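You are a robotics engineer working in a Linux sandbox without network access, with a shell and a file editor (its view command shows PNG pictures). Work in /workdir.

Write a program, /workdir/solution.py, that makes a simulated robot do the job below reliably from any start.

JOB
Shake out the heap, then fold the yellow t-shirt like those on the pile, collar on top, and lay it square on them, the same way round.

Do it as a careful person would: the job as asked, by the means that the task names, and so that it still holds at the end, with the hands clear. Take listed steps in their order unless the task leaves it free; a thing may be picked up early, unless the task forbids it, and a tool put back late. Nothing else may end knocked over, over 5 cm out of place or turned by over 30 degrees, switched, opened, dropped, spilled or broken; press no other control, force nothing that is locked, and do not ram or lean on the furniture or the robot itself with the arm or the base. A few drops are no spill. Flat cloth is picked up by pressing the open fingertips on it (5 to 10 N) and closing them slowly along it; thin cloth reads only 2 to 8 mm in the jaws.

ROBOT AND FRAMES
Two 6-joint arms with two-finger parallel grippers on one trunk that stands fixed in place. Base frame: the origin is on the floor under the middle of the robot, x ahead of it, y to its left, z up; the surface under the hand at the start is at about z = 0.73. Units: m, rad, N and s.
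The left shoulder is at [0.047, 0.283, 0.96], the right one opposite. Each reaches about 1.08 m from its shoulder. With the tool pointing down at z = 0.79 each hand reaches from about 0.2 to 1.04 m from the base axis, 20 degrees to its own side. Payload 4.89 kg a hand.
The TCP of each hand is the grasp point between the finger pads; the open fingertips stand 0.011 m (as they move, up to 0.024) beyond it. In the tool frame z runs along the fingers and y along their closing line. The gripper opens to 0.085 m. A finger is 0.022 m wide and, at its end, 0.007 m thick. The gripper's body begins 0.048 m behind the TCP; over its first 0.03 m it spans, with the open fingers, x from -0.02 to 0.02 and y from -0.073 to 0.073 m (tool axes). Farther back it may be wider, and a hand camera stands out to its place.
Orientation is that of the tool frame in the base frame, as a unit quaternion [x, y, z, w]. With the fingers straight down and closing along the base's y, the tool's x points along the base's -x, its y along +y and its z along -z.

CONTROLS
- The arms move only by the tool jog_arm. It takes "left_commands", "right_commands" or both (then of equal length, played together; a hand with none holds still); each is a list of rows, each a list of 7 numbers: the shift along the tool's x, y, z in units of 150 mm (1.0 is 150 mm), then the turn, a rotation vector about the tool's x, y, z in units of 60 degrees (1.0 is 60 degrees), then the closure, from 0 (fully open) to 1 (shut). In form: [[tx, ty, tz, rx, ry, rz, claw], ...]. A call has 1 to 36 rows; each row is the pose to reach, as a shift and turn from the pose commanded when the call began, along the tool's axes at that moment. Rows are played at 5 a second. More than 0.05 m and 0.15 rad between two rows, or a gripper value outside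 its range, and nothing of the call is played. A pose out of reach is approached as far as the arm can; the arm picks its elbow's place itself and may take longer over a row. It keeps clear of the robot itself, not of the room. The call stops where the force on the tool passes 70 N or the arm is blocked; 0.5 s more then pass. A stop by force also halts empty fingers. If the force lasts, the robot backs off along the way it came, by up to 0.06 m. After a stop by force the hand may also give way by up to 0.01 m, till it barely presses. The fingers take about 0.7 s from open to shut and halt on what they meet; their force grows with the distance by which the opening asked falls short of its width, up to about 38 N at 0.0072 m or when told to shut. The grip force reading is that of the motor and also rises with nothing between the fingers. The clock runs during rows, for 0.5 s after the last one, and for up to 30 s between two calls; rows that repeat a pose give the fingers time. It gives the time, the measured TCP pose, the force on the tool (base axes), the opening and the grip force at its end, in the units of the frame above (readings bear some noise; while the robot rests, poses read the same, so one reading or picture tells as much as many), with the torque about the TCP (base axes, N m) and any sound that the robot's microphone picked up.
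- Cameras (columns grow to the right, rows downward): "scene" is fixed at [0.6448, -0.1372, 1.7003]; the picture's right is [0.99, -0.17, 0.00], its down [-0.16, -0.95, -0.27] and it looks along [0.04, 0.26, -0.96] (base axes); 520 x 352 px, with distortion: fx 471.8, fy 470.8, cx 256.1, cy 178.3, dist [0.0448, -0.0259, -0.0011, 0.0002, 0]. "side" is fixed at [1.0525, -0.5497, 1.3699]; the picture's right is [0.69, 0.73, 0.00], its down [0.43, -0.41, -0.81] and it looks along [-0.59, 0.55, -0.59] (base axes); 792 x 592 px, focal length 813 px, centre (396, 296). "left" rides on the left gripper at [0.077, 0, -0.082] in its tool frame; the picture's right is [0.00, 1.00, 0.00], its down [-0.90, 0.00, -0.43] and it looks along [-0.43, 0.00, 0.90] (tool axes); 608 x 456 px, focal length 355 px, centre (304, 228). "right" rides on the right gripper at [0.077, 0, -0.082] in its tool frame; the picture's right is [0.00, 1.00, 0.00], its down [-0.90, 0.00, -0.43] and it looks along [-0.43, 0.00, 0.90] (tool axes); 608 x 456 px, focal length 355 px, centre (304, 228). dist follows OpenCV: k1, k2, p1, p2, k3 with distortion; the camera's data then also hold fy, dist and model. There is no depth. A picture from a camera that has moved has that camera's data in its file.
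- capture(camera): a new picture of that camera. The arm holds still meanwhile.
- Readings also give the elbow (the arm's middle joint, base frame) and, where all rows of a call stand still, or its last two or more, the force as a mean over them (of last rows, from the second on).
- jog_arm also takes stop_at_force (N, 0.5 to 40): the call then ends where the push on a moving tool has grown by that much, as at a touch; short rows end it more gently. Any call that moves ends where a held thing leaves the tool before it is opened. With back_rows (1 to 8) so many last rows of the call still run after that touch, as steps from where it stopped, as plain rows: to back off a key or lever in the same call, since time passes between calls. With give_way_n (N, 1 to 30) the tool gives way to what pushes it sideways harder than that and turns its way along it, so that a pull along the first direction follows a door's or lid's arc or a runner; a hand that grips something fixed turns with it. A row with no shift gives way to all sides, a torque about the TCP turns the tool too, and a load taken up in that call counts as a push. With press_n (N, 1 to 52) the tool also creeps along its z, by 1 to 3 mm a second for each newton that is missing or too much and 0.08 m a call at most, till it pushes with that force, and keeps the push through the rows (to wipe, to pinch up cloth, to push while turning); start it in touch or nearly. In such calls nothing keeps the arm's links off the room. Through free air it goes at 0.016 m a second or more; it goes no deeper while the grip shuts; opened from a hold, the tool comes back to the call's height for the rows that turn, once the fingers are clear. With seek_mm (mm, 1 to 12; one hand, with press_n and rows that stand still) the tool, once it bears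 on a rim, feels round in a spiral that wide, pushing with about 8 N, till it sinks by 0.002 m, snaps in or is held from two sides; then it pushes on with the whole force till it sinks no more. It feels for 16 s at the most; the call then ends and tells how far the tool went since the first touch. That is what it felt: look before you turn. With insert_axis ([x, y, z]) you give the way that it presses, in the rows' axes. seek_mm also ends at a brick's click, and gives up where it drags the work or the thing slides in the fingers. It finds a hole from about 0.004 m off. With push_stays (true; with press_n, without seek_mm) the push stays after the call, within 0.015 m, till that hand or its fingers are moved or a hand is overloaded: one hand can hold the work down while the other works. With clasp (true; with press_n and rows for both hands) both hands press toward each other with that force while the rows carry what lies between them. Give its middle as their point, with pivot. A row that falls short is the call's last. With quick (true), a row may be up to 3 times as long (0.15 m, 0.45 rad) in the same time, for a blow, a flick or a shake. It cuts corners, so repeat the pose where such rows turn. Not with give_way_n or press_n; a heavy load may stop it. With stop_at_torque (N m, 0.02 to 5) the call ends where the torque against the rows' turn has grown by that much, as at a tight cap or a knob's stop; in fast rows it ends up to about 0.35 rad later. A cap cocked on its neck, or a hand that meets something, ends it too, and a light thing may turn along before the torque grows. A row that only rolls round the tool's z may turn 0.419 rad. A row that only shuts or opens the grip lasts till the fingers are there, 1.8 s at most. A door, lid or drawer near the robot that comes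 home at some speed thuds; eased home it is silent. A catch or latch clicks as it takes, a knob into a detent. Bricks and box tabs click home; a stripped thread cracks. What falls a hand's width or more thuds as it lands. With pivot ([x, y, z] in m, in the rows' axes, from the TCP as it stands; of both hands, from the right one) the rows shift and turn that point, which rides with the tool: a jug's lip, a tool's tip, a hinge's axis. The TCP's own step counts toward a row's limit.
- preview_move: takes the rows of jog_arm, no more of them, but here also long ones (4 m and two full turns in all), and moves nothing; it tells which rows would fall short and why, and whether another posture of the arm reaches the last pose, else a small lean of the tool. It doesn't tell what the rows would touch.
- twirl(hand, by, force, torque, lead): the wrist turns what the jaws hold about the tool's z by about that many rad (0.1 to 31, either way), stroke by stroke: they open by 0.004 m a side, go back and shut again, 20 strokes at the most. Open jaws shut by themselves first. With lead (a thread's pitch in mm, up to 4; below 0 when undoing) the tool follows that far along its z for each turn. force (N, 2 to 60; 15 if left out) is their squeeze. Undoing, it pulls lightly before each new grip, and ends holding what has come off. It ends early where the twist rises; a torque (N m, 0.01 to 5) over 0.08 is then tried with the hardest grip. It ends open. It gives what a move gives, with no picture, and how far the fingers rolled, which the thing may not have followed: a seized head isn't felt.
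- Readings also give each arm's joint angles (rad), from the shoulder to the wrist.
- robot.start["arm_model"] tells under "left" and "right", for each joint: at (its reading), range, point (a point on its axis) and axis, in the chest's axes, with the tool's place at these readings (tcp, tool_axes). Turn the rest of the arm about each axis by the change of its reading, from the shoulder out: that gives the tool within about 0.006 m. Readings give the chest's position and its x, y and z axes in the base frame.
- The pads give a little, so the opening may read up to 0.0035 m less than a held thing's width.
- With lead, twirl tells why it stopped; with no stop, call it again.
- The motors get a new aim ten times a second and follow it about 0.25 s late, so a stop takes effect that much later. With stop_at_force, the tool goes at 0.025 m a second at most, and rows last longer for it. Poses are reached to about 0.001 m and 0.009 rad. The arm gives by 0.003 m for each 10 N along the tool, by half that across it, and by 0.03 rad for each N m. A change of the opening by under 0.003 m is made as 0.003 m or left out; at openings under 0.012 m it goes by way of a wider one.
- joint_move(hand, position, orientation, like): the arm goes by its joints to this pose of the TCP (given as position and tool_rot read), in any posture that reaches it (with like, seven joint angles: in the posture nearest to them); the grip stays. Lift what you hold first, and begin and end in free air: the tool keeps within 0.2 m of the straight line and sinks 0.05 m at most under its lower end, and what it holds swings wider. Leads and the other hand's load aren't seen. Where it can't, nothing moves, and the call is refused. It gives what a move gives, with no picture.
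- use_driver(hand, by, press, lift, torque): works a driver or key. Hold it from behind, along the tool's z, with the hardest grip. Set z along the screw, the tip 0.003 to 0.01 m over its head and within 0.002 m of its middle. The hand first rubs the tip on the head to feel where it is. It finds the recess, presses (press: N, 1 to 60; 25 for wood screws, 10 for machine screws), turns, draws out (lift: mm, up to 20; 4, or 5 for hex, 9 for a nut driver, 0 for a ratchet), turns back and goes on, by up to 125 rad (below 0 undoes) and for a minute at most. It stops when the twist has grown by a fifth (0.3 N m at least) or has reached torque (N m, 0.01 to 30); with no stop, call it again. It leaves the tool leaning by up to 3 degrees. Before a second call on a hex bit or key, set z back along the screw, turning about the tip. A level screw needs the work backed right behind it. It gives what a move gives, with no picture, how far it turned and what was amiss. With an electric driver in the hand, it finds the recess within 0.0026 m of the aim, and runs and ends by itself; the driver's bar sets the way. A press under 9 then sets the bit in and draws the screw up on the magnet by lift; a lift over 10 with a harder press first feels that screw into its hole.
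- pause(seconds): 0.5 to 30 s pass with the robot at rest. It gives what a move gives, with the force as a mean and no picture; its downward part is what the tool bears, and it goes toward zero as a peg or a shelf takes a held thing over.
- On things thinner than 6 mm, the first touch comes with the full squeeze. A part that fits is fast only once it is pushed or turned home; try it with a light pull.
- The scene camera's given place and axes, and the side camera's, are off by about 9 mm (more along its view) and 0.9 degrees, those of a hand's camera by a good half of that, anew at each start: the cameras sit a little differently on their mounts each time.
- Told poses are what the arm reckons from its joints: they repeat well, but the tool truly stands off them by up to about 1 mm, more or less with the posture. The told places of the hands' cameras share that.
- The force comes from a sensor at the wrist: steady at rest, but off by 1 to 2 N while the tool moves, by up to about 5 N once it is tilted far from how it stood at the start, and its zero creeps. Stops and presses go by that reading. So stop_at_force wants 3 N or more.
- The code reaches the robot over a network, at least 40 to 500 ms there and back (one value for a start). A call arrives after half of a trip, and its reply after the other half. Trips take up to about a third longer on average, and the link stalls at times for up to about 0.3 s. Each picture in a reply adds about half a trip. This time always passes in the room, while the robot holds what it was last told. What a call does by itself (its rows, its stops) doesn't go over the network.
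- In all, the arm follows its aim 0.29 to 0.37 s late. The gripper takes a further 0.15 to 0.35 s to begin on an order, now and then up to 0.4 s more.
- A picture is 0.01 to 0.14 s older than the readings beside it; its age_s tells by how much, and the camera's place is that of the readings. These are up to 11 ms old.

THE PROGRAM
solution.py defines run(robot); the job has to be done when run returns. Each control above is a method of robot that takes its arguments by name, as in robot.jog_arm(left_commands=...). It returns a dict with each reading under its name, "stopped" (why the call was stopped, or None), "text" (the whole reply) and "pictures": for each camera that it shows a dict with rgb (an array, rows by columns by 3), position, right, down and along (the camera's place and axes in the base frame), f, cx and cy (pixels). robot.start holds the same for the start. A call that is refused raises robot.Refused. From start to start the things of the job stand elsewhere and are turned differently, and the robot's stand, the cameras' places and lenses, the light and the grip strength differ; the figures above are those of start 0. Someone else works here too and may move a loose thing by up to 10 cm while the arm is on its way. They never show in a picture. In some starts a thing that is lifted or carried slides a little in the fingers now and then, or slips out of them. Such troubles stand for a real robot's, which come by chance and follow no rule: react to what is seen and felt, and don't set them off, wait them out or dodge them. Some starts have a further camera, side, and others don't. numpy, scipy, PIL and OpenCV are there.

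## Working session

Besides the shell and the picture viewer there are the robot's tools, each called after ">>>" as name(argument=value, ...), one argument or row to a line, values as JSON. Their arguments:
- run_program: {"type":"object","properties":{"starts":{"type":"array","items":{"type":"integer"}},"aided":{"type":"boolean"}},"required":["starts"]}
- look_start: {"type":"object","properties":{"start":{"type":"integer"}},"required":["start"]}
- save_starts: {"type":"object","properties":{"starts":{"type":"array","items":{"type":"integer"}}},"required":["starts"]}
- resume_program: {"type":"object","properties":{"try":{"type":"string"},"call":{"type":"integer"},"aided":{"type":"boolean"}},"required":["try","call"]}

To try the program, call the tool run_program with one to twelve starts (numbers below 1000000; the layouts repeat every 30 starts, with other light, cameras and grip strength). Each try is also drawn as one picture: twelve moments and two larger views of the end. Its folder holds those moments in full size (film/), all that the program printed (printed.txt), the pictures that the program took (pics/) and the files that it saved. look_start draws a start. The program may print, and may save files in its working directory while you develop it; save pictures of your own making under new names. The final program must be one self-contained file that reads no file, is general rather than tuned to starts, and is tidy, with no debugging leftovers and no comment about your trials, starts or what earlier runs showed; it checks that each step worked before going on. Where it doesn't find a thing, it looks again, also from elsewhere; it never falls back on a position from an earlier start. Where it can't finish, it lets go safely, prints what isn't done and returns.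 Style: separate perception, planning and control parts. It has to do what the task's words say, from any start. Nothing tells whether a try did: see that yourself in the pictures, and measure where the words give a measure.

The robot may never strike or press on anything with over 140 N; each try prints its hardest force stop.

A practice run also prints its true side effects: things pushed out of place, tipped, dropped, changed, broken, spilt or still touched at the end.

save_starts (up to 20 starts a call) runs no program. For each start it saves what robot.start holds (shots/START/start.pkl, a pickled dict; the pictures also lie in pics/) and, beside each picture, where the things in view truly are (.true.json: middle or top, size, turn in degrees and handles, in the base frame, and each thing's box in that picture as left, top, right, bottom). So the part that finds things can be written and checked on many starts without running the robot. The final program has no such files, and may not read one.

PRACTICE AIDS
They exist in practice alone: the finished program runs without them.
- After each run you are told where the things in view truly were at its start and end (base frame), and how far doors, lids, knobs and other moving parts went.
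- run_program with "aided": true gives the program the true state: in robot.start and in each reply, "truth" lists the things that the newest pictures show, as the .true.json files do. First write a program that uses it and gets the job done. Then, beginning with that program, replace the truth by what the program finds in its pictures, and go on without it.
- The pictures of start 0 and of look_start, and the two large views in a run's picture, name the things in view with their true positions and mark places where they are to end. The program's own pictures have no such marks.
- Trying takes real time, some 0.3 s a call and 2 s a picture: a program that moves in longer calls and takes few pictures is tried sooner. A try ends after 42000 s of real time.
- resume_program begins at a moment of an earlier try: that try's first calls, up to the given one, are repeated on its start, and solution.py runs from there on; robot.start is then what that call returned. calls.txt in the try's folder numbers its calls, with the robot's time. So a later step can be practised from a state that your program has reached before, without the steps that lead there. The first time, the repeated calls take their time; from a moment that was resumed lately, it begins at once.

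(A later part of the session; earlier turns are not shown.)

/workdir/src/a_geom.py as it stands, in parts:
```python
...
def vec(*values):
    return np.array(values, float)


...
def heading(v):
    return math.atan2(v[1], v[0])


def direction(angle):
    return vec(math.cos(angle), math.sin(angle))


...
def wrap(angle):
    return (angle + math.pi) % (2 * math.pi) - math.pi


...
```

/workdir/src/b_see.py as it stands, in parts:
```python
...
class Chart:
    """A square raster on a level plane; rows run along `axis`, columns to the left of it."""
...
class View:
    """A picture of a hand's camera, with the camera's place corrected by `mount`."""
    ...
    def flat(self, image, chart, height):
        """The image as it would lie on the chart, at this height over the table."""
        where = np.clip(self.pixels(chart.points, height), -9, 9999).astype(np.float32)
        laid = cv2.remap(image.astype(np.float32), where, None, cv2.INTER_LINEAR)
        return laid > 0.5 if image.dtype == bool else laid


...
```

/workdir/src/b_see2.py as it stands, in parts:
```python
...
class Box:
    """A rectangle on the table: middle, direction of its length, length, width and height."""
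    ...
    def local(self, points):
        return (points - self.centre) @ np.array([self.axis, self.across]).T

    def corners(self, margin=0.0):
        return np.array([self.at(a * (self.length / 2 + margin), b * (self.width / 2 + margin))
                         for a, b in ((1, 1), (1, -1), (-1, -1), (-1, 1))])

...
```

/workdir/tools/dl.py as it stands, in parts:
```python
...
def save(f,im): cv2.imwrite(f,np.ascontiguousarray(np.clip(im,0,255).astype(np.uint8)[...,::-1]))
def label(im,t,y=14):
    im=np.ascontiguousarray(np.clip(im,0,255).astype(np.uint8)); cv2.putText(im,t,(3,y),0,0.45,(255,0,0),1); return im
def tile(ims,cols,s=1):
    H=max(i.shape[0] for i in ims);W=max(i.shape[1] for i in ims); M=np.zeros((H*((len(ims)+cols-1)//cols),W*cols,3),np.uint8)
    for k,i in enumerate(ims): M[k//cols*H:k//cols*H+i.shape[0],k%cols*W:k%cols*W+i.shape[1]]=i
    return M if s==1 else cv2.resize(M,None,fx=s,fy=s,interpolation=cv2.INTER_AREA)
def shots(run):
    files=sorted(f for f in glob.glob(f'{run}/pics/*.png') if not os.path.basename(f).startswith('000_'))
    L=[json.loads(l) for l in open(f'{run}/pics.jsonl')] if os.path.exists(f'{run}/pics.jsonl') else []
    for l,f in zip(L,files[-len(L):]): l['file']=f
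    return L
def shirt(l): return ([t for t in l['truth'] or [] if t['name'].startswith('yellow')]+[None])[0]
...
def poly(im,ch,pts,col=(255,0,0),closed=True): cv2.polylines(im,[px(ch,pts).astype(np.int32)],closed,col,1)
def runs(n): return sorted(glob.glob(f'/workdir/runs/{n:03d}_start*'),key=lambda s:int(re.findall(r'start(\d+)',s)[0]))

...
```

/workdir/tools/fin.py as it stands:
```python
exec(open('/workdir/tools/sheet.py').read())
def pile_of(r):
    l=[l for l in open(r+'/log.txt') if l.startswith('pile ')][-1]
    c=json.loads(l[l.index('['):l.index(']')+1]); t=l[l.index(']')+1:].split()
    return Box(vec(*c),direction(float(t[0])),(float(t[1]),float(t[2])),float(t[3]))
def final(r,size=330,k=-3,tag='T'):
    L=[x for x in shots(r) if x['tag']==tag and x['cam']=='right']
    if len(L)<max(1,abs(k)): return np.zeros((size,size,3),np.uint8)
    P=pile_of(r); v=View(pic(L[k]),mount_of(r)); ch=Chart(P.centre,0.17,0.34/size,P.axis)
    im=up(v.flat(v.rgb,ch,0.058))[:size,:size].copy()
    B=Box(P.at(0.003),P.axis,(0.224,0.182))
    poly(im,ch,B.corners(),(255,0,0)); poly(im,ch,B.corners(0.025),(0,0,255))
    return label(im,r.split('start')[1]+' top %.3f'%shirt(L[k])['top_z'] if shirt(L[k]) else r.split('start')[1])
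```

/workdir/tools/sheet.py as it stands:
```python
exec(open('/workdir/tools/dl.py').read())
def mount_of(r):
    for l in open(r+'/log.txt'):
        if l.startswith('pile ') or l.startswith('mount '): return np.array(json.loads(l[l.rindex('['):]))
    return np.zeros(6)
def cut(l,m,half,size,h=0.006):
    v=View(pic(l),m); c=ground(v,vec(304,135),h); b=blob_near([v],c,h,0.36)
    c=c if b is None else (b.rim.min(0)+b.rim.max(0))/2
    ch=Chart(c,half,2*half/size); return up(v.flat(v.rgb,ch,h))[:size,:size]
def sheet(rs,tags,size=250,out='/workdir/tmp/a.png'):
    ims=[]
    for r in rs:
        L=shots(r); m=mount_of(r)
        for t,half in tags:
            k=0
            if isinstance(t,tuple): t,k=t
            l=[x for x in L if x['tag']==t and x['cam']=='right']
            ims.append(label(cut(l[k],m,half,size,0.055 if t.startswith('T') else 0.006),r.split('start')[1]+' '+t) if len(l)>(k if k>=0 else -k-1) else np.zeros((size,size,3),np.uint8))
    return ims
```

```bash
cd /workdir && sed -n 148,200p src013/d_plan.py; grep -n -B2 -A25 "VARS" src013/x_fold.py | head -90; for s in 0 4 9 1 19 2 16 23 6 11 14 18; do echo "== $s $(head -1 runs/013_start$s/log.txt | cut -c1-250)"; grep " T " runs/013_start$s/log.txt | cut -c1-170 | head -7; done
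```

```text
def trailer_track(start, first, goal, last, tongue=0.19, points=60):
    """Places and trailing directions of a grip that tows a flat thing from one pose into another."""
    begin, end = start + tongue * first, goal + tongue * last
    reach = 0.38 * length(end - begin)
    knots = np.array([begin, begin - reach * first, end + reach * last, end])
    t = np.linspace(0, 1, points)[:, None]
    places = np.hstack([(1 - t) ** 3, 3 * t * (1 - t) ** 2, 3 * t ** 2 * (1 - t), t ** 3]) @ knots
    trails = unit(-np.hstack([(1 - t) ** 2, 2 * t * (1 - t), t ** 2]) @ np.diff(knots, axis=0))
    return places - tongue * trails, trails


def stack_way(packet, pile, var):
    """Tows the folded shirt by a corner of its crease over the table and up onto the pile."""
    size, gap, lateral = vec(packet.length, packet.width), var["tgap"], var["lateral"]
    spot = -size / 2 + var["tinset"] * unit(vec(1, 1))
    first, last = (unit(box.centre - box.at(*spot)) for box in (packet, pile))
    start = packet.at(*spot)
    places, trails = trailer_track(start, first, pile.at(*spot) + (0.004 if lateral else gap / 2 - 0.004) * last, last)
    to_go = np.concatenate([np.cumsum(length(np.diff(places, axis=0))[::-1])[::-1], [0]])
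    from_pile = (abs(pile.local(places)) - vec(pile.length, pile.width) / 2).max(1)
    high = pile.height + 0.006 + var["lift"]
    heights = np.interp(np.minimum.accumulate(from_pile), (0.03, 0.15), (high, 0.03))
    heights = np.minimum(heights, pile.height + 0.012 + 0.6 * to_go)
    leans = np.interp(to_go, (0, 0.08, to_go[0] - 0.08, to_go[0]), (var["tend"], 0.6, 0.6, 0))
    way = pinch(start, left_of(first) if lateral else first, gap, var["tpress"])
    for i in np.searchsorted(-to_go, -np.linspace(to_go[0] - 0.015, 0, math.ceil(to_go[0] / 0.03))):
        yaw = heading(trails[i]) - (0 if lateral else math.pi / 2)
        way.append(pose(places[i], heights[i], yaw, leans[i] * lateral, leans[i] * (not lateral), 0.035, True))
    return [way + release(way[-1], 0.045)]
111-TU = dict(TA, tend=0.1)
112-TL = dict(tinset=0.018, tgap=0.06, lateral=1, tpress=0.002, tend=0.5)
113:VARS = {
114-    0: dict(**FD, **XA, **TA, lift=0.02),
115-    2: dict(**FW, **XW, **TU, lift=0.05),
116-    16: dict(**FE, **XS, **TL, lift=0.02),
117-    18: dict(**FF, **XT, **TA, lift=0.05),
118-    23: dict(**FD, **XW, **TL, lift=0.05),
119-    14: dict(**FW, **XA, **TA, lift=0.09),
120-    1: dict(**FE, **XT, **TU, lift=0.02),
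121-    4: dict(**FF, **XS, **TL, lift=0.09),
122-    6: dict(**FD, **XS, **TU, lift=0.09),
123-    9: dict(**FW, **XT, **TL, lift=0.005),
124-    11: dict(**FE, **XA, **TA, lift=0.05),
125-    19: dict(**FF, **XW, **TU, lift=0.005),
126-}
127-
128-def run(robot):
129:    var = VARS[start_id(robot)]
130-    log("variant", var)
131-    Job(robot).run(var)
== 0 variant {'inset': 0.01, 'alpha': 0.15, 'wipe': 0, 'skew': 0.0, 'xinset': 0.024, 'xgap': 0.035, 'xarch': 0.6, 'xwipe': 0, 'tinset': 0.026, 'tgap': 0.05, 'lateral': 0, 'tpress': 0.003, 'tend': 0.6, 'lift': 0.02}
#48 t=154.2 T 7 rows 13s l[0.5, 0.448, 0.28, -0.602, 0.099, -0.001] f[-1.0, -1.0, -1.0] o0.0504 r[0.668, -0.166, 0.078, 0.509, -0.003, 0.003] f[-0.0, 0.0, -0.0] o0.0499
#49 t=161.4 T 6 rows 758s r[0.669, -0.164, 0.01, 0.514, 0.008, 0.006] f[-2.0, 3.0, 15.0] o0.0081
#50 PIC 16 right T 
#51 t=170.4 T 36 rows 737s r[0.629, -0.827, 0.054, -0.666, -0.0, 0.604] f[0.0, 1.0, 0.0] o0.0068
#52 PIC 17 right T 
#53 t=173.7 T 5 rows 132s r[0.613, -0.847, 0.151, -0.668, -0.0, 0.602] f[0.0, 1.0, -0.0] o0.0348
#54 t=176.3 T 7 rows 5s l[0.5, 0.3, 0.28, -0.602, 0.098, 0.003] f[-1.0, -0.0, -1.0] o0.0504 r[0.688, -0.76, 0.365, -0.0, -0.15, 0.002] f[1.0, -1.0, -0.0] o0.0853
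== 4 variant {'inset': 0.018, 'alpha': 0.15, 'wipe': 1, 'skew': 0.4, 'xinset': 0.024, 'xgap': 0.035, 'xarch': 0.6, 'xwipe': 0, 'tinset': 0.018, 'tgap': 0.06, 'lateral': 1, 'tpress': 0.002, 'tend': 0.5, 'lift': 0.09}
#48 t=149.1 T 7 rows 11s l[0.5, 0.504, 0.28, -0.598, 0.099, -0.001] f[1.0, -0.0, 0.0] o0.0503 r[0.736, -0.094, 0.077, -0.767, -0.152, 0.003] f[0.0, 0.0, 1.0] o0.0600
#49 t=152.3 T 6 rows 161s r[0.736, -0.094, 0.006, -0.767, -0.145, 0.002] f[-2.0, -1.0, 9.0] o0.0036
#50 PIC 16 right T 
#51 t=160.9 T 36 rows 722s r[0.562, -0.75, 0.055, -2.088, -0.602, -0.0] f[1.0, 0.0, -0.0] o0.0032
#52 PIC 17 right T 
#53 t=164.0 T 5 rows 183s r[0.551, -0.769, 0.155, -2.086, -0.6, -0.001] f[1.0, -1.0, -1.0] o0.0352
#54 t=168.4 T 17 rows 17s l[0.5, 0.3, 0.28, -0.598, 0.099, -0.001] f[-0.0, 1.0, 1.0] o0.0503 r[0.626, -0.648, 0.366, 0.004, -0.15, 0.0] f[-0.0, -1.0, 0.0] o0.0852
== 9 variant {'inset': 0.01, 'alpha': 0.15, 'wipe': 1, 'skew': 0.4, 'xinset': 0.02, 'xgap': 0.028, 'xarch': 0.75, 'xwipe': 0.008, 'tinset': 0.018, 'tgap': 0.06, 'lateral': 1, 'tpress': 0.002, 'tend': 0.5, 'lift': 0.005}
#48 t=146.0 T 8 rows 10s l[0.5, 0.434, 0.279, -0.597, 0.103, -0.002] f[-0.0, -0.0, 1.0] o0.0505 r[0.683, -0.181, 0.077, -1.011, -0.156, -0.004] f[-0.0, 0.0, 0.0] o0.0601
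#49 t=150.7 T 6 rows 268s r[0.683, -0.181, 0.005, -1.012, -0.151, 0.003] f[-2.0, -1.0, 10.0] o0.0036
#50 PIC 16 right T 
#51 t=157.5 T 27 rows 576s r[0.411, -0.785, 0.054, -2.134, -0.597, -0.002] f[1.0, 1.0, -1.0] o0.0033
#52 PIC 17 right T 
#53 t=160.1 T 5 rows 165s r[0.4, -0.802, 0.154, -2.133, -0.594, -0.001] f[0.0, -0.0, -2.0] o0.0353
#54 t=164.5 T 17 rows 16s l[0.5, 0.299, 0.279, -0.598, 0.103, 0.0] f[-1.0, 0.0, 1.0] o0.0505 r[0.481, -0.685, 0.365, 0.002, -0.146, -0.002] f[-0.0, -0.0, -0.0] o0.0851
== 1 variant {'inset': 0.014, 'alpha': 0.7, 'wipe': 0, 'skew': 0.4, 'xinset': 0.02, 'xgap': 0.028, 'xarch': 0.75, 'xwipe': 0.008, 'tinset': 0.026, 'tgap': 0.05, 'lateral': 0, 'tpress': 0.003, 'tend': 0.1, 'lift': 0.02}
#48 t=132.6 T 7 rows 7s l[0.5, 0.44, 0.279, -0.603, 0.101, 0.004] f[-0.0, -0.0, -1.0] o0.0508 r[0.666, -0.17, 0.078, 0.366, -0.002, 0.002] f[0.0, 0.0, 0.0] o0.0499
#49 t=136.4 T 6 rows 269s r[0.667, -0.168, 0.009, 0.364, 0.004, 0.009] f[-2.0, 3.0, 15.0] o0.0059
#50 PIC 16 right T 
#51 t=144.6 T 36 rows 874s r[0.459, -0.709, 0.068, -0.994, 0.001, 0.284] f[1.0, -0.0, 1.0] o0.0048
#52 t=145.7 T 2 rows 123s r[0.432, -0.706, 0.056, -1.093, 0.006, 0.106] f[5.0, 0.0, 6.0] o0.0048
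#53 PIC 17 right T 
#54 t=149.1 T 5 rows 244s r[0.426, -0.708, 0.158, -1.093, 0.0, 0.103] f[0.0, -0.0, -0.0] o0.0348
== 19 variant {'inset': 0.018, 'alpha': 0.15, 'wipe': 1, 'skew': 0.0, 'xinset': 0.024, 'xgap': 0.035, 'xarch': 0.6, 'xwipe': 0.008, 'tinset': 0.026, 'tgap': 0.05, 'lateral': 0, 'tpress': 0.003, 'tend': 0.1, 'lift': 0.005}
#48 t=148.9 T 7 rows 14s l[0.501, 0.431, 0.279, -0.6, 0.101, -0.0] f[-0.0, 0.0, -0.0] o0.0504 r[0.643, -0.166, 0.078, 0.394, -0.002, 0.002] f[0.0, -0.0, 0.0] o0.0504
#49 t=153.5 T 6 rows 460s r[0.644, -0.164, 0.01, 0.401, 0.004, 0.007] f[-2.0, 4.0, 16.0] o0.0076
#50 PIC 16 right T 
#51 t=160.6 T 27 rows 650s r[0.421, -0.719, 0.056, -0.527, 0.001, 0.11] f[3.0, 3.0, 7.0] o0.0072
#52 PIC 17 right T 
#53 t=164.7 T 5 rows 214s r[0.418, -0.723, 0.158, -0.527, 0.001, 0.104] f[0.0, -0.0, -0.0] o0.0348
#54 t=167.0 T 6 rows 9s l[0.501, 0.3, 0.279, -0.6, 0.1, 0.002] f[-0.0, 0.0, 0.0] o0.0504 r[0.473, -0.64, 0.365, 0.0, -0.15, 0.0] f[0.0, -0.0, -1.0] o0.0853
== 2 variant {'inset': 0.01, 'alpha': 0.15, 'wipe': 1, 'skew': 0.0, 'xinset': 0.024, 'xgap': 0.035, 'xarch': 0.6, 'xwipe': 0.008, 'tinset': 0.026, 'tgap': 0.05, 'lateral': 0, 'tpress': 0.003, 'tend': 0.1, 'lift': 0.05}
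#48 t=135.2 T 7 rows 11s l[0.5, 0.389, 0.28, -0.598, 0.103, 0.0] f[1.0, 0.0, -0.0] o0.0505 r[0.666, -0.212, 0.077, 0.507, -0.001, -0.002] f[0.0, -0.0, -0.0] o0.0499
#49 t=139.7 T 6 rows 324s r[0.666, -0.21, 0.009, 0.512, 0.004, 0.007] f[-2.0, 3.0, 16.0] o0.0071
#50 PIC 16 right T 
#51 t=147.8 T 36 rows 835s r[0.876, -0.802, 0.082, -0.198, 0.226, 0.597] f[1.0, -1.0, -1.0] o0.0065
#52 t=151.5 T 15 rows 345s r[0.648, -0.745, 0.058, -1.289, 0.006, 0.105] f[3.0, -1.0, 7.0] o0.0065
#53 PIC 17 right T 
#54 t=155.2 T 5 rows 270s r[0.643, -0.746, 0.159, -1.291, 0.003, 0.1] f[0.0, -0.0, -1.0] o0.0353
== 16 variant {'inset': 0.014, 'alpha': 0.7, 'wipe': 0, 'skew': 0.4, 'xinset': 0.024, 'xgap': 0.035, 'xarch': 0.6, 'xwipe': 0, 'tinset': 0.018, 'tgap': 0.06, 'lateral': 1, 'tpress': 0.002, 'tend': 0.5, 'lift': 0.02}
#48 t=143.8 T 9 rows 7s l[0.501, 0.322, 0.28, -0.597, 0.097, -0.002] f[-0.0, -0.0, -0.0] o0.0508 r[0.651, -0.302, 0.077, -1.168, -0.154, -0.003] f[1.0, 0.0, 0.0] o0.0600
#49 t=150.8 T 6 rows 480s r[0.652, -0.302, 0.005, -1.168, -0.145, -0.002] f[-2.0, -0.0, 7.0] o0.0068
#50 PIC 16 right T 
#51 t=159.1 T 36 rows 788s r[0.63, -0.977, 0.054, -2.158, -0.453, 0.0] f[0.0, -1.0, -2.0] o0.0064
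#52 PIC 17 right T 
#53 t=161.5 T 5 rows 185s r[0.618, -0.994, 0.153, -2.158, -0.453, 0.0] f[-0.0, -1.0, -2.0] o0.0356
#54 t=163.8 T 29 rows 23s l[0.501, 0.316, 0.28, -0.597, 0.097, -0.002] f[0.0, -0.0, -0.0] o0.0508 r[0.638, -0.966, 0.217, -1.196, -0.367, 0.006] f[0.0, 0.0, -0.0] o0.0488
== 23 variant {'inset': 0.01, 'alpha': 0.15, 'wipe': 0, 'skew': 0.0, 'xinset': 0.024, 'xgap': 0.035, 'xarch': 0.6, 'xwipe': 0.008, 'tinset': 0.018, 'tgap': 0.06, 'lateral': 1, 'tpress': 0.002, 'tend': 0.5, 'lift': 0.05}
#48 t=138.2 T 7 rows 8s l[0.501, 0.579, 0.28, -0.602, 0.099, -0.001] f[0.0, -0.0, 0.0] o0.0504 r[0.676, -0.023, 0.077, -0.841, -0.154, -0.003] f[-1.0, -1.0, 0.0] o0.0604
#49 t=142.5 T 6 rows 232s r[0.676, -0.023, 0.005, -0.841, -0.147, 0.0] f[-2.0, -2.0, 8.0] o0.0048
#50 PIC 16 right T 
#51 t=149.5 T 30 rows 635s r[0.561, -0.466, 0.055, -2.486, -0.599, 0.002] f[3.0, -0.0, 3.0] o0.0044
#52 PIC 17 right T 
#53 t=152.2 T 5 rows 303s r[0.544, -0.479, 0.154, -2.49, -0.598, 0.001] f[2.0, 0.0, 2.0] o0.0356
#54 t=157.0 T 20 rows 48s l[0.5, 0.3, 0.28, -0.602, 0.096, 0.001] f[0.0, -0.0, 0.0] o0.0504 r[0.656, -0.399, 0.366, 0.0, -0.152, 0.0] f[-1.0, -1.0, -1.0] o0.0852
== 6 variant {'inset': 0.01, 'alpha': 0.15, 'wipe': 0, 'skew': 0.4, 'xinset': 0.024, 'xgap': 0.035, 'xarch': 0.6, 'xwipe': 0, 'tinset': 0.026, 'tgap': 0.05, 'lateral': 0, 'tpress': 0.003, 'tend': 0.1, 'lift': 0.09}
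#48 t=144.9 T 7 rows 15s l[0.499, 0.44, 0.28, -0.597, 0.097, -0.004] f[1.0, 0.0, 0.0] o0.0509 r[0.67, -0.171, 0.078, 0.464, -0.001, 0.002] f[0.0, -0.0, -0.0] o0.0496
#49 t=148.2 T 6 rows 287s r[0.671, -0.169, 0.01, 0.473, 0.008, 0.008] f[-2.0, 3.0, 15.0] o0.0064
#50 PIC 16 right T 
#51 t=156.4 T 36 rows 709s r[0.545, -0.82, 0.127, -0.853, -0.003, 0.601] f[0.0, 1.0, -1.0] o0.0048
#52 t=158.6 T 7 rows 182s r[0.429, -0.789, 0.057, -1.299, 0.005, 0.106] f[4.0, -1.0, 5.0] o0.0048
#53 PIC 17 right T 
#54 t=162.2 T 5 rows 168s r[0.424, -0.789, 0.159, -1.291, -0.001, 0.102] f[0.0, -0.0, -1.0] o0.0349
== 11 variant {'inset': 0.014, 'alpha': 0.7, 'wipe': 0, 'skew': 0.0, 'xinset': 0.024, 'xgap': 0.035, 'xarch': 0.6, 'xwipe': 0, 'tinset': 0.026, 'tgap': 0.05, 'lateral': 0, 'tpress': 0.003, 'tend': 0.6, 'lift': 0.05}
#48 t=136.7 T 7 rows 9s l[0.5, 0.508, 0.28, -0.6, 0.104, 0.003] f[-0.0, -0.0, 1.0] o0.0508 r[0.723, -0.089, 0.077, 0.741, 0.001, 0.002] f[0.0, -0.0, 0.0] o0.0504
#49 t=143.5 T 6 rows 879s r[0.723, -0.086, 0.01, 0.749, 0.007, 0.006] f[-2.0, 3.0, 18.0] o0.0079
#50 PIC 16 right T 
#51 t=151.7 T 36 rows 610s r[0.621, -0.676, 0.054, -0.848, -0.001, 0.599] f[1.0, 1.0, 0.0] o0.0068
#52 PIC 17 right T 
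#53 t=154.0 T 5 rows 62s r[0.602, -0.692, 0.152, -0.857, -0.003, 0.597] f[-0.0, 1.0, -0.0] o0.0349
#54 t=156.6 T 9 rows 4s l[0.5, 0.299, 0.279, -0.6, 0.101, 0.004] f[-1.0, 0.0, 1.0] o0.0508 r[0.689, -0.622, 0.366, -0.0, -0.148, 0.002] f[0.0, -0.0, -1.0] o0.0853
== 14 variant {'inset': 0.01, 'alpha': 0.15, 'wipe': 1, 'skew': 0.0, 'xinset': 0.024, 'xgap': 0.035, 'xarch': 0.6, 'xwipe': 0, 'tinset': 0.026, 'tgap': 0.05, 'lateral': 0, 'tpress': 0.003, 'tend': 0.6, 'lift': 0.09}
#48 t=143.3 T 8 rows 10s l[0.501, 0.523, 0.279, -0.6, 0.104, -0.004] f[-0.0, -1.0, 0.0] o0.0484 r[0.674, -0.065, 0.078, 0.972, 0.001, 0.002] f[-0.0, 0.0, 0.0] o0.0503
#49 t=146.6 T 6 rows 195s r[0.675, -0.064, 0.008, 0.972, 0.001, 0.002] f[-2.0, 2.0, 11.0] o0.0031
#50 PIC 16 right T 
#51 t=153.4 T 28 rows 707s r[0.439, -0.586, 0.054, -0.492, -0.004, 0.6] f[1.0, 1.0, 1.0] o0.0031
#52 PIC 17 right T 
#53 t=157.0 T 5 rows 122s r[0.427, -0.61, 0.152, -0.496, -0.003, 0.6] f[0.0, 1.0, 0.0] o0.0351
#54 t=159.3 T 7 rows 10s l[0.501, 0.301, 0.279, -0.6, 0.098, 0.003] f[-0.0, 0.0, -0.0] o0.0484 r[0.491, -0.505, 0.365, -0.002, -0.144, -0.0] f[-0.0, -0.0, -0.0] o0.0850
== 18 variant {'inset': 0.018, 'alpha': 0.15, 'wipe': 1, 'skew': 0.4, 'xinset': 0.02, 'xgap': 0.028, 'xarch': 0.75, 'xwipe': 0.008, 'tinset': 0.026, 'tgap': 0.05, 'lateral': 0, 'tpress': 0.003, 'tend': 0.6, 'lift': 0.05}
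#49 t=149.2 T 7 rows 12s l[0.501, 0.3, 0.28, -0.598, 0.098, 0.001] f[0.0, 0.0, -1.0] o0.0500 r[0.644, -0.32, 0.077, 0.497, -0.002, 0.0] f[0.0, 1.0, -0.0] o0.0505
#50 t=152.3 T 6 rows 216s r[0.645, -0.318, 0.007, 0.497, 0.003, 0.005] f[-1.0, 3.0, 11.0] o0.0020
#51 PIC 16 right T 
#52 t=160.2 T 35 rows 513s r[0.513, -0.868, 0.054, -0.929, 0.001, 0.6] f[1.0, 2.0, 0.0] o0.0015
#53 PIC 17 right T 
#54 t=162.6 T 5 rows 80s r[0.493, -0.883, 0.151, -0.928, 0.002, 0.599] f[1.0, 2.0, -0.0] o0.0348
#55 t=165.2 T 9 rows 9s l[0.501, 0.3, 0.28, -0.598, 0.098, 0.001] f[-0.0, 0.0, -0.0] o0.0500 r[0.597, -0.81, 0.365, -0.004, -0.15, -0.0] f[0.0, 0.0, -0.0] o0.0853
```

```bash
cd /workdir && cat > tmp/v3.py <<'E'
exec(open('/workdir/tools/fin.py').read())
ims=[]
for s in (0,4,9,11,6,23):
    r='/workdir/runs/013_start%d'%s
    L=[x for x in shots(r) if x['tag']=='T' and x['cam']=='right']
    ims+=[label(pic(l)['rgb'],"%d top %s"%(s,shirt(l) and shirt(l)['top_z'])) for l in (L[0],L[1],L[-2],L[-1])]
save('/workdir/tmp/c.png',tile(ims,4,0.6))
E
python3 tmp/v3.py; for s in 0 14 6 8 26; do echo "== $s"; grep " T \|^tow" runs/014_start$s/log.txt | sed 's/ l\[[^r]*r\[/ r[/' | cut -c1-170 | head -14; done
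```

```text
== 0
tow -1 [0.91, 0.35, 0.18, -0.05, -0.26, -0.36, -0.54, -0.68, -0.7, -0.7, -0.54, -0.17, 0.24] 0.0012 -0.0029
#54 t=185.4 T 8 rows 12s r[0.679, -0.155, 0.077, -1.0, -0.148, -0.001] f[1.0, -0.0, 0.0] o0.0603
#55 PIC 21 T {"lies_open": 0.25, "top_z": 0.772}
#56 t=190.3 T 6 rows 114s r[0.679, -0.155, 0.006, -1.0, -0.149, 0.001] f[-0.0, -2.0, 7.0] o0.0060
#57 t=196.8 T 27 rows 235s r[0.846, -0.632, 0.07, -1.705, -0.751, 0.458] f[0.0, 2.0, -1.0] o0.0057
#58 PIC 22 T {"lies_open": 0.18, "top_z": 0.852}
#59 t=199.5 T 5 rows 78s r[0.749, -0.71, 0.103, -2.126, -0.748, 0.191] f[0.0, 2.0, -0.0] o0.0057
#60 PIC 23 T {"lies_open": 0.16, "top_z": 0.879}
#61 t=202.1 T 4 rows 69s r[0.668, -0.77, 0.102, -2.312, -0.754, 0.027] f[0.0, 2.0, -0.0] o0.0052
#62 PIC 24 T {"lies_open": 0.2, "top_z": 0.877}
#63 t=206.3 T 9 rows 82s r[0.591, -0.876, 0.152, -2.239, -0.752, -0.002] f[0.0, 1.0, -0.0] o0.0351
tow 1 [0.01, -0.7, -0.7, -0.7] 0.0196 0.0921
tow -1 [0.01, -0.7, -0.7, -0.7] 0.0264 0.1202
== 14
tow -1 [0.66, -0.11, -0.22, -0.38, -0.54, -0.65, -0.69, -0.7, -0.7, -0.57, -0.31, 0.04, 0.34] 0.0014 -0.0042
#54 t=152.2 T 8 rows 12s r[0.647, -0.076, 0.077, -0.894, -0.15, 0.003] f[0.0, 0.0, 0.0] o0.0605
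#55 PIC 21 T {"lies_open": 0.25, "top_z": 0.776}
#56 t=156.1 T 6 rows 128s r[0.647, -0.076, 0.005, -0.894, -0.147, 0.001] f[-2.0, -1.0, 7.0] o0.0059
#57 t=160.5 T 18 rows 166s r[0.642, -0.394, 0.078, -1.74, -0.753, 0.0] f[1.0, 0.0, -0.0] o0.0051
#58 PIC 22 T {"lies_open": 0.18, "top_z": 0.854}
#59 t=162.5 T 4 rows 90s r[0.568, -0.449, 0.103, -2.079, -0.751, 0.003] f[1.0, 0.0, -0.0] o0.0051
#60 PIC 23 T {"lies_open": 0.16, "top_z": 0.879}
#61 t=164.8 T 4 rows 97s r[0.474, -0.505, 0.103, -2.349, -0.751, -0.001] f[1.0, 0.0, -0.0] o0.0047
#62 PIC 24 T {"lies_open": 0.19, "top_z": 0.879}
tow -1.0 [0.11, 0.28, 0.06, -0.17] 0.0011 0.0055
#63 t=168.6 T 11 rows 133s r[0.394, -0.621, 0.153, -2.221, -0.747, -0.003] f[1.0, -0.0, 0.0] o0.0347
== 6
tow -1 [1.09, 0.65, 0.24, -0.21, -0.37, -0.39, -0.68, -0.7, -0.7, -0.7, -0.7, -0.6, 0.12] 0.0015 -0.001
#54 t=148.7 T 10 rows 9s r[0.658, -0.185, 0.076, -1.149, -0.155, -0.0] f[1.0, 0.0, -0.0] o0.0602
#55 PIC 21 T {"lies_open": 0.25, "top_z": 0.768}
#56 t=155.9 T 6 rows 251s r[0.658, -0.184, 0.005, -1.15, -0.147, 0.005] f[-1.0, 1.0, 9.0] o0.0067
#57 t=164.6 T 36 rows 300s r[0.758, -0.747, 0.067, -2.105, -0.749, 0.281] f[0.0, 2.0, -1.0] o0.0051
#58 t=165.8 T 2 rows 55s r[0.715, -0.762, 0.092, -2.256, -0.753, 0.155] f[0.0, 1.0, -1.0] o0.0048
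#59 PIC 22 T {"lies_open": 0.18, "top_z": 0.87}
#60 t=167.8 T 5 rows 90s r[0.603, -0.779, 0.121, -2.64, -0.749, 0.006] f[0.0, 1.0, -0.0] o0.0048
#61 PIC 23 T {"lies_open": 0.16, "top_z": 0.895}
#62 t=169.7 T 4 rows 65s r[0.514, -0.767, 0.116, -2.916, -0.752, 0.003] f[-0.0, 1.0, -1.0] o0.0048
#63 PIC 24 T {"lies_open": 0.19, "top_z": 0.89}
#64 t=173.3 T 10 rows 88s r[0.374, -0.796, 0.152, -2.931, -0.752, 0.001] f[-0.0, 2.0, -1.0] o0.0349
tow 1 [0.04, 0.62, 0.43, 0.38] 0.0586 0.1075
tow -1 [0.01, 0.7, 0.7, 0.7] 0.0186 0.0046
== 8
tow -1 [0.94, 0.59, 0.1, -0.34, -0.32, -0.66, -0.7, -0.7, -0.7, -0.7, -0.7, -0.69, -0.06] 0.0023 0.0056
#54 t=158.0 T 8 rows 9s r[0.698, -0.089, 0.077, -0.908, -0.149, 0.003] f[0.0, 1.0, -0.0] o0.0599
#55 PIC 21 T {"lies_open": 0.26, "top_z": 0.77}
#56 t=165.5 T 6 rows 229s r[0.699, -0.089, 0.006, -0.908, -0.143, 0.001] f[-1.0, -1.0, 9.0] o0.0067
#57 t=172.0 T 28 rows 240s r[0.795, -0.564, 0.086, -1.982, -0.751, 0.195] f[-2.0, 1.0, -1.0] o0.0052
#58 PIC 22 T {"lies_open": 0.18, "top_z": 0.864}
#59 t=174.0 T 4 rows 59s r[0.7, -0.603, 0.103, -2.349, -0.749, -0.002] f[-2.0, 1.0, 0.0] o0.0052
#60 PIC 23 T {"lies_open": 0.16, "top_z": 0.875}
#61 t=176.0 T 4 rows 56s r[0.596, -0.608, 0.103, -2.714, -0.751, -0.003] f[-1.0, 0.0, 0.0] o0.0048
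#62 PIC 24 T {"lies_open": 0.19, "top_z": 0.876}
tow -1.0 [0.12, -0.7, -0.02, 0.7] 0.0074 -0.0358
#63 t=180.4 T 13 rows 99s r[0.468, -0.632, 0.157, -2.874, -0.6, 0.003] f[-1.0, 1.0, 1.0] o0.0348
tow 1 [0.01, 0.67, 0.67, 0.68] 0.0088 -0.0185
tow -1 [0.01, 0.7, 0.7, 0.7] 0.0093 -0.0178
== 26
tow -1 [0.97, 0.7, 0.3, -0.13, -0.4, -0.36, -0.51, -0.68, -0.7, -0.7, -0.7, -0.69, -0.01] 0.0019 0.005
#54 t=145.1 T 10 rows 10s r[0.65, -0.222, 0.077, -1.142, -0.149, 0.002] f[1.0, -0.0, -0.0] o0.0600
#55 PIC 21 T {"lies_open": 0.25, "top_z": 0.772}
#56 t=148.8 T 6 rows 100s r[0.651, -0.222, 0.005, -1.139, -0.15, 0.001] f[-3.0, -1.0, 9.0] o0.0065
#57 t=155.2 T 28 rows 275s r[0.803, -0.729, 0.078, -1.865, -0.749, 0.416] f[0.0, -1.0, -0.0] o0.0055
#58 PIC 22 T {"lies_open": 0.18, "top_z": 0.861}
#59 t=156.9 T 4 rows 80s r[0.71, -0.78, 0.101, -2.241, -0.755, 0.174] f[-0.0, -1.0, 0.0] o0.0055
#60 PIC 23 T {"lies_open": 0.17, "top_z": 0.88}
#61 t=158.6 T 4 rows 75s r[0.604, -0.798, 0.102, -2.612, -0.751, 0.009] f[0.0, -0.0, -1.0] o0.0053
#62 PIC 24 T {"lies_open": 0.2, "top_z": 0.878}
#63 t=162.2 T 10 rows 105s r[0.476, -0.845, 0.151, -2.7, -0.751, 0.001] f[0.0, -1.0, -0.0] o0.0353
tow 1 [0.01, -0.61, -0.52, -0.42] 0.0168 -0.0474
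tow -1 [0.01, -0.7, -0.7, -0.7] 0.0248 -0.0239
```

View /workdir/tmp/c.png

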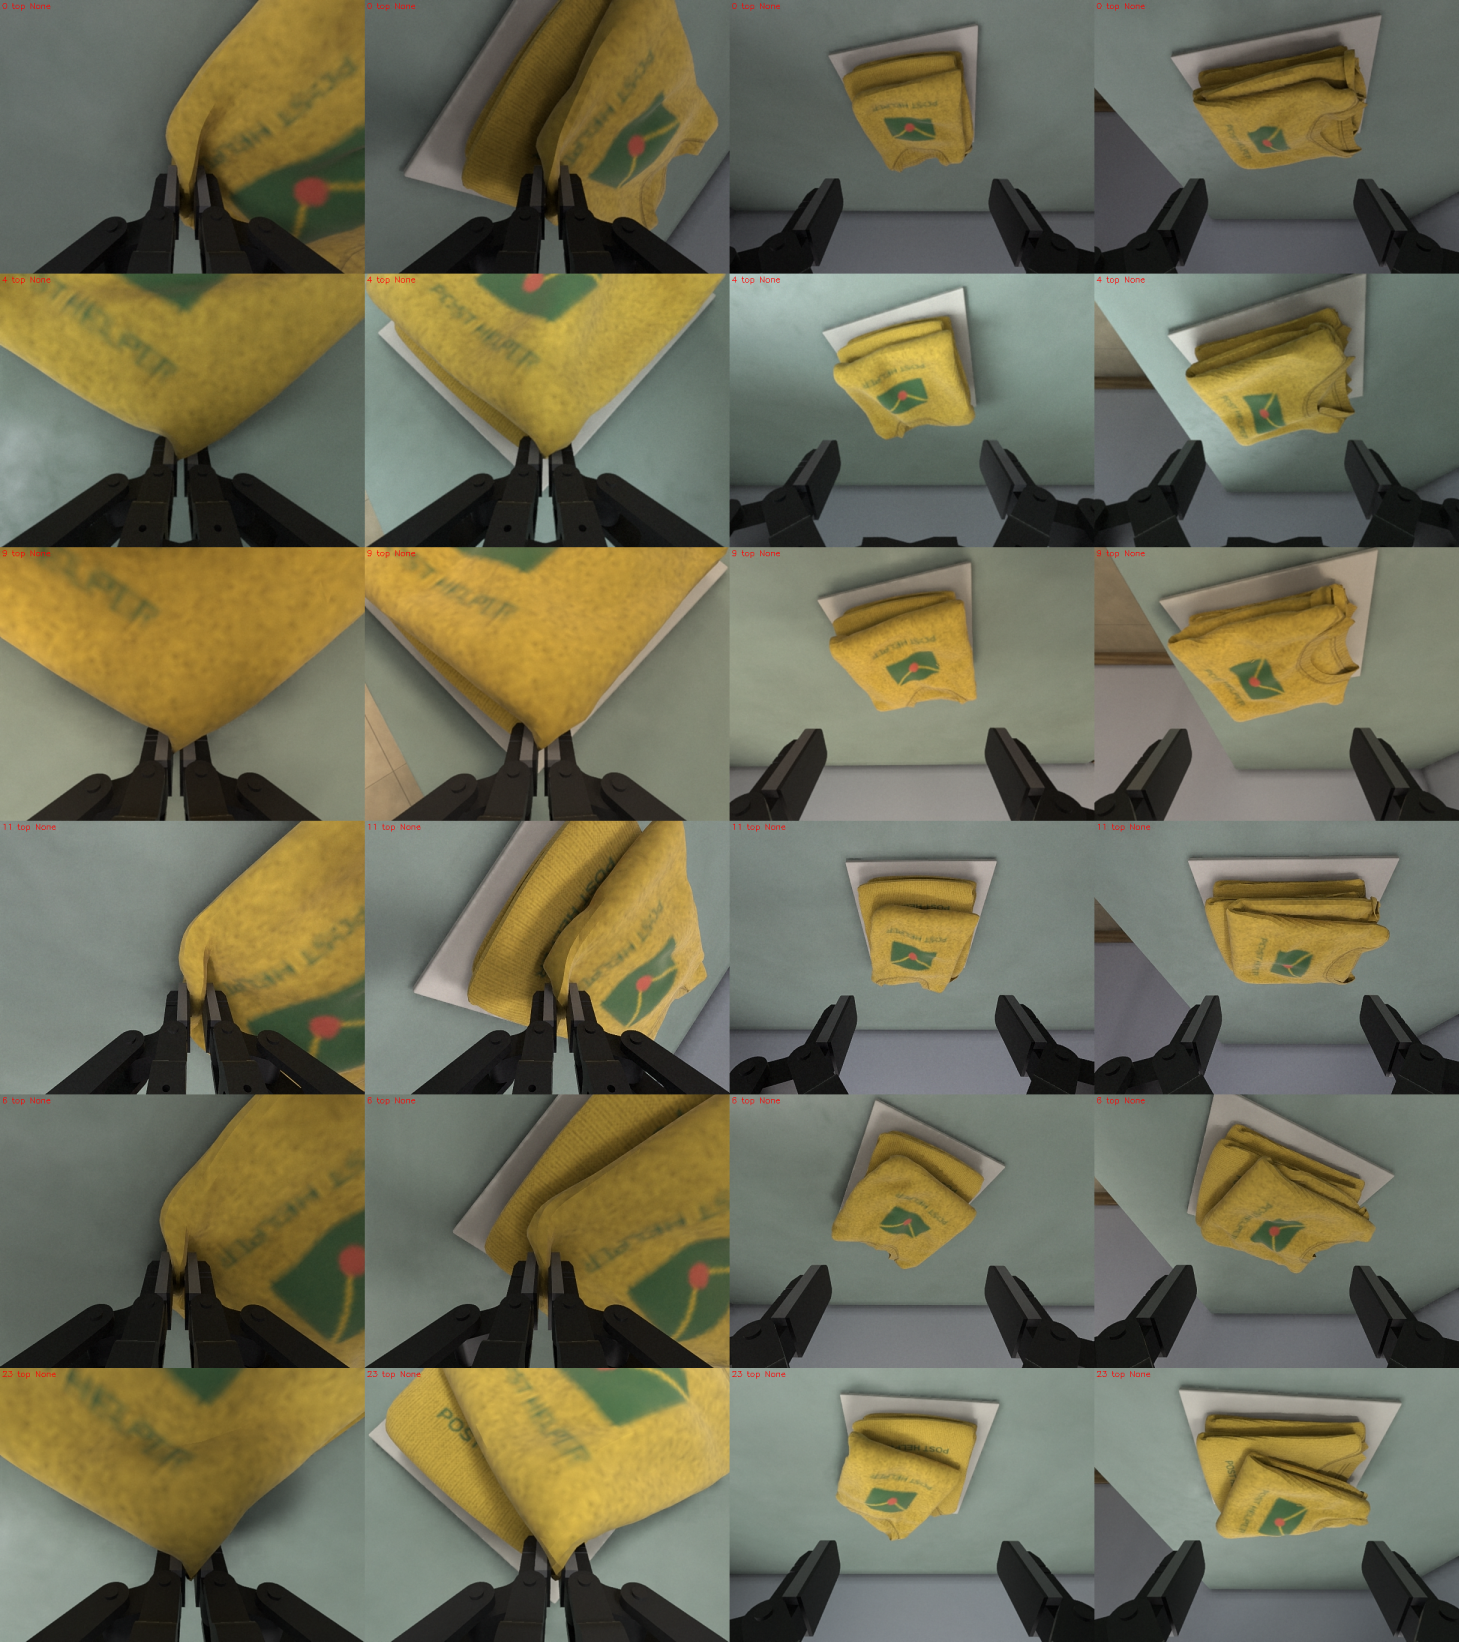

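```bash
cd /workdir && cat > tmp/z.py <<'E'
exec(open('/workdir/tools/fin.py').read())
import sys
for r in runs(int(sys.argv[1])):
    L=shots(r); out=[]
    for t,k in (('S2',-1),('F1',-1),('F2',-1),('X',-1),('L',0),('L',-1)):
        l=[x for x in L if x['tag']==t and shirt(x)]
        if l:
            s=shirt(l[k]); b=0.779 if t=='L' else 0.73
            out.append('%s %2.0f/%2.0f o%.2f'%(t,1000*(s['middle'][2]-b),1000*(s['top_z']-b),s['lies_open']))
    print(r.split('start')[1].rjust(2),'  '.join(out))
E
python3 tmp/z.py 14; tail -1 runs/014_start14/pics.jsonl | cut -c1-1800; cat runs/013_start0/printed.txt | head; ls runs/013_start0
```

```text
{"call": 69, "cam": "right", "tag": "E", "truth": [{"name": "yellow t-shirt", "centre": [0.477, -0.514, 0.797], "corners": [[0.367, -0.469, 0.8], [0.405, -0.614, 0.798], [0.588, -0.585, 0.786], [0.533, -0.4, 0.795]], "top_z": 0.827, "own_corners": [[0.543, -0.443, 0.793], [0.545, -0.515, 0.796], [0.485, -0.518, 0.791], [0.472, -0.513, 0.807]], "lies_open": 0.24, "neck": [0.574, -0.503, 0.788]}, {"name": "folded yellow t-shirt", "centre": [0.488, -0.507, 0.769], "size": [0.189, 0.229, 0.021], "yaw": -76.0, "tilt": 0, "foot_top_z": [0.759, 0.779]}, {"name": "folded yellow t-shirt", "centre": [0.492, -0.499, 0.748], "size": [0.189, 0.229, 0.021], "yaw": -79.0, "tilt": 0, "foot_top_z": [0.738, 0.759]}, {"name": "pile board", "centre": [0.492, -0.501, 0.734], "size": [0.22, 0.26, 0.008], "yaw": -78.0, "tilt": 0, "foot_top_z": [0.73, 0.738]}, {"name": "red tape gun", "centre": [0.556, 0.524, 0.759], "size": [0.307, 0.125, 0.058], "yaw": 10.0, "tilt": 0, "foot_top_z": [0.73, 0.788], "handles": [[0.467, 0.491, 0.759]]}], "tcp": [0.4831, -0.3682, 0.9465], "rot": [0.685, 0.685, -0.175, 0.176], "opening": 0.085}
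calls.txt
film
film.png
log.txt
pics
pics.jsonl
printed.txt
solution.pyTraceback (most recent call last):
  File "/workdir/tmp/z.py", line 9, in <module>
    out.append('%s %2.0f/%2.0f o%.2f'%(t,1000*(s['middle'][2]-b),1000*(s['top_z']-b),s['lies_open']))
                                               ~^^^^^^^^^^
KeyError: 'middle'
```

```bash
cd /workdir && sed -i "s/s\['middle'\]/s['centre']/" tmp/z.py; python3 tmp/z.py 14; cat > tmp/v4.py <<'E'
exec(open('/workdir/tools/fin.py').read())
ims=[]
for r in runs(14):
    L=[x for x in shots(r) if x['tag']=='L']
    if not L: continue
    l=L[-1]; P=pile_of(r); v=View(pic(l),mount_of(r)); size=330; ch=Chart(P.centre,0.17,0.34/size,P.axis)
    im=up(v.flat(v.rgb,ch,0.066))[:size,:size].copy()
    s=shirt(l); poly(im,ch,np.array(s['corners'])[:,:2],(255,0,0)); dot(im,ch,s['centre'],(255,0,0)); dot(im,ch,s['neck'],(255,0,255))
    for c in s['own_corners']: dot(im,ch,c,(0,0,0))
    top=[t for t in l['truth'] if t['name'].startswith('folded')]
    if top:
        t=top[0]; B=Box(vec(*t['centre'][:2]),direction(math.radians(t['yaw']+90)),(0.229,0.189)); poly(im,ch,B.corners(),(0,0,255))
        print(r.split('start')[1], B.local(np.array(s['corners'])[:,:2]).round(3).tolist(), B.local(vec(*s['centre'][:2])).round(3), 'mine',B.local(P.centre).round(3), round(math.degrees(wrap(heading(P.axis)-heading(B.axis))),1))
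    ims.append(label(im,r.split('start')[1]))
save('/workdir/tmp/a.png',tile(ims,4))
E
python3 tmp/v4.py
```

```text
 0 S2  5/34 o0.90  F1  6/40 o0.70  F2  9/40 o0.47  X 16/42 o0.25  L 19/53 o0.24  L 19/53 o0.24
 2 S2  5/37 o0.92  F1  6/35 o0.73  F2  8/35 o0.50  X 15/44 o0.26  L 17/48 o0.25  L 17/48 o0.25
 5 S2  5/35 o0.91  F1  6/44 o0.75  F2  9/42 o0.52  X 15/37 o0.27  L 17/50 o0.27  L 17/50 o0.27
 6 S2  5/30 o0.92  F1  6/35 o0.70  F2  8/38 o0.48  X 14/38 o0.25  L 19/51 o0.24  L 19/51 o0.24
 7 S2  5/37 o0.91  F1  6/41 o0.71  F2  8/41 o0.48  X 15/38 o0.27  L 19/54 o0.23  L 18/51 o0.23
 8 S2  6/36 o0.90  F1  7/33 o0.69  F2  9/48 o0.48  X 15/40 o0.26  L 22/54 o0.22  L 22/54 o0.22
13 S2  5/44 o0.90  F1  6/45 o0.72  F2  9/49 o0.50  X 15/42 o0.28  L 17/49 o0.28  L 17/49 o0.28
14 S2  5/35 o0.91  F1  7/39 o0.68  F2  9/42 o0.48  X 16/46 o0.25  L 18/48 o0.24  L 18/48 o0.24
16 S2  5/32 o0.92  F1  6/34 o0.74  F2  8/34 o0.53  X 14/37 o0.28  L 16/44 o0.27  L 16/44 o0.27
18 S2  5/33 o0.92  F1  6/32 o0.69  F2  8/38 o0.51
23 S2  5/29 o0.93  F1  6/40 o0.69  F2  8/41 o0.48  X 16/43 o0.25  L 21/52 o0.22  L 20/49 o0.22
26 S2  5/33 o0.92  F1  7/39 o0.71  F2  9/48 o0.49  X 16/42 o0.25  L 19/55 o0.24  L 19/55 o0.24
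0 [[-0.108, 0.067], [-0.106, -0.084], [0.095, -0.062], [0.093, 0.078]] [-0.011 -0.005] mine [-0.002  0.003] -0.4
2 [[-0.099, -0.114], [0.088, -0.097], [0.072, 0.089], [-0.113, 0.049]] [-0.014 -0.015] mine [-0.004  0.002] 0.1
5 [[-0.107, 0.077], [-0.109, -0.089], [0.069, -0.104], [0.079, 0.098]] [-0.014 -0.003] mine [-0.002  0.001] 0.3
6 [[-0.116, -0.084], [0.075, -0.102], [0.094, 0.065], [-0.105, 0.065]] [-0.016 -0.008] mine [-0.003  0.003] -0.2
7 [[-0.089, -0.108], [0.097, -0.105], [0.107, 0.068], [-0.084, 0.047]] [ 0.007 -0.02 ] mine [-0.004  0.004] -1.7
8 [[-0.109, -0.081], [0.073, -0.101], [0.083, 0.086], [-0.057, 0.079]] [-0.006 -0.003] mine [-0.002  0.002] -0.7
13 [[-0.099, 0.083], [-0.115, -0.09], [0.071, -0.115], [0.102, 0.082]] [-0.011 -0.006] mine [-0.003  0.003] 0.3
14 [[-0.108, 0.066], [-0.106, -0.084], [0.078, -0.1], [0.07, 0.093]] [-0.012 -0.004] mine [-0.004  0.003] -0.5
23 [[-0.111, -0.081], [0.067, -0.116], [0.096, 0.061], [-0.07, 0.074]] [-0.007 -0.012] mine [-0.009  0.001] 0.3
26 [[-0.108, -0.085], [0.07, -0.113], [0.106, 0.061], [-0.093, 0.066]] [-0.005 -0.015] mine [-0.002  0.001] -0.3
```

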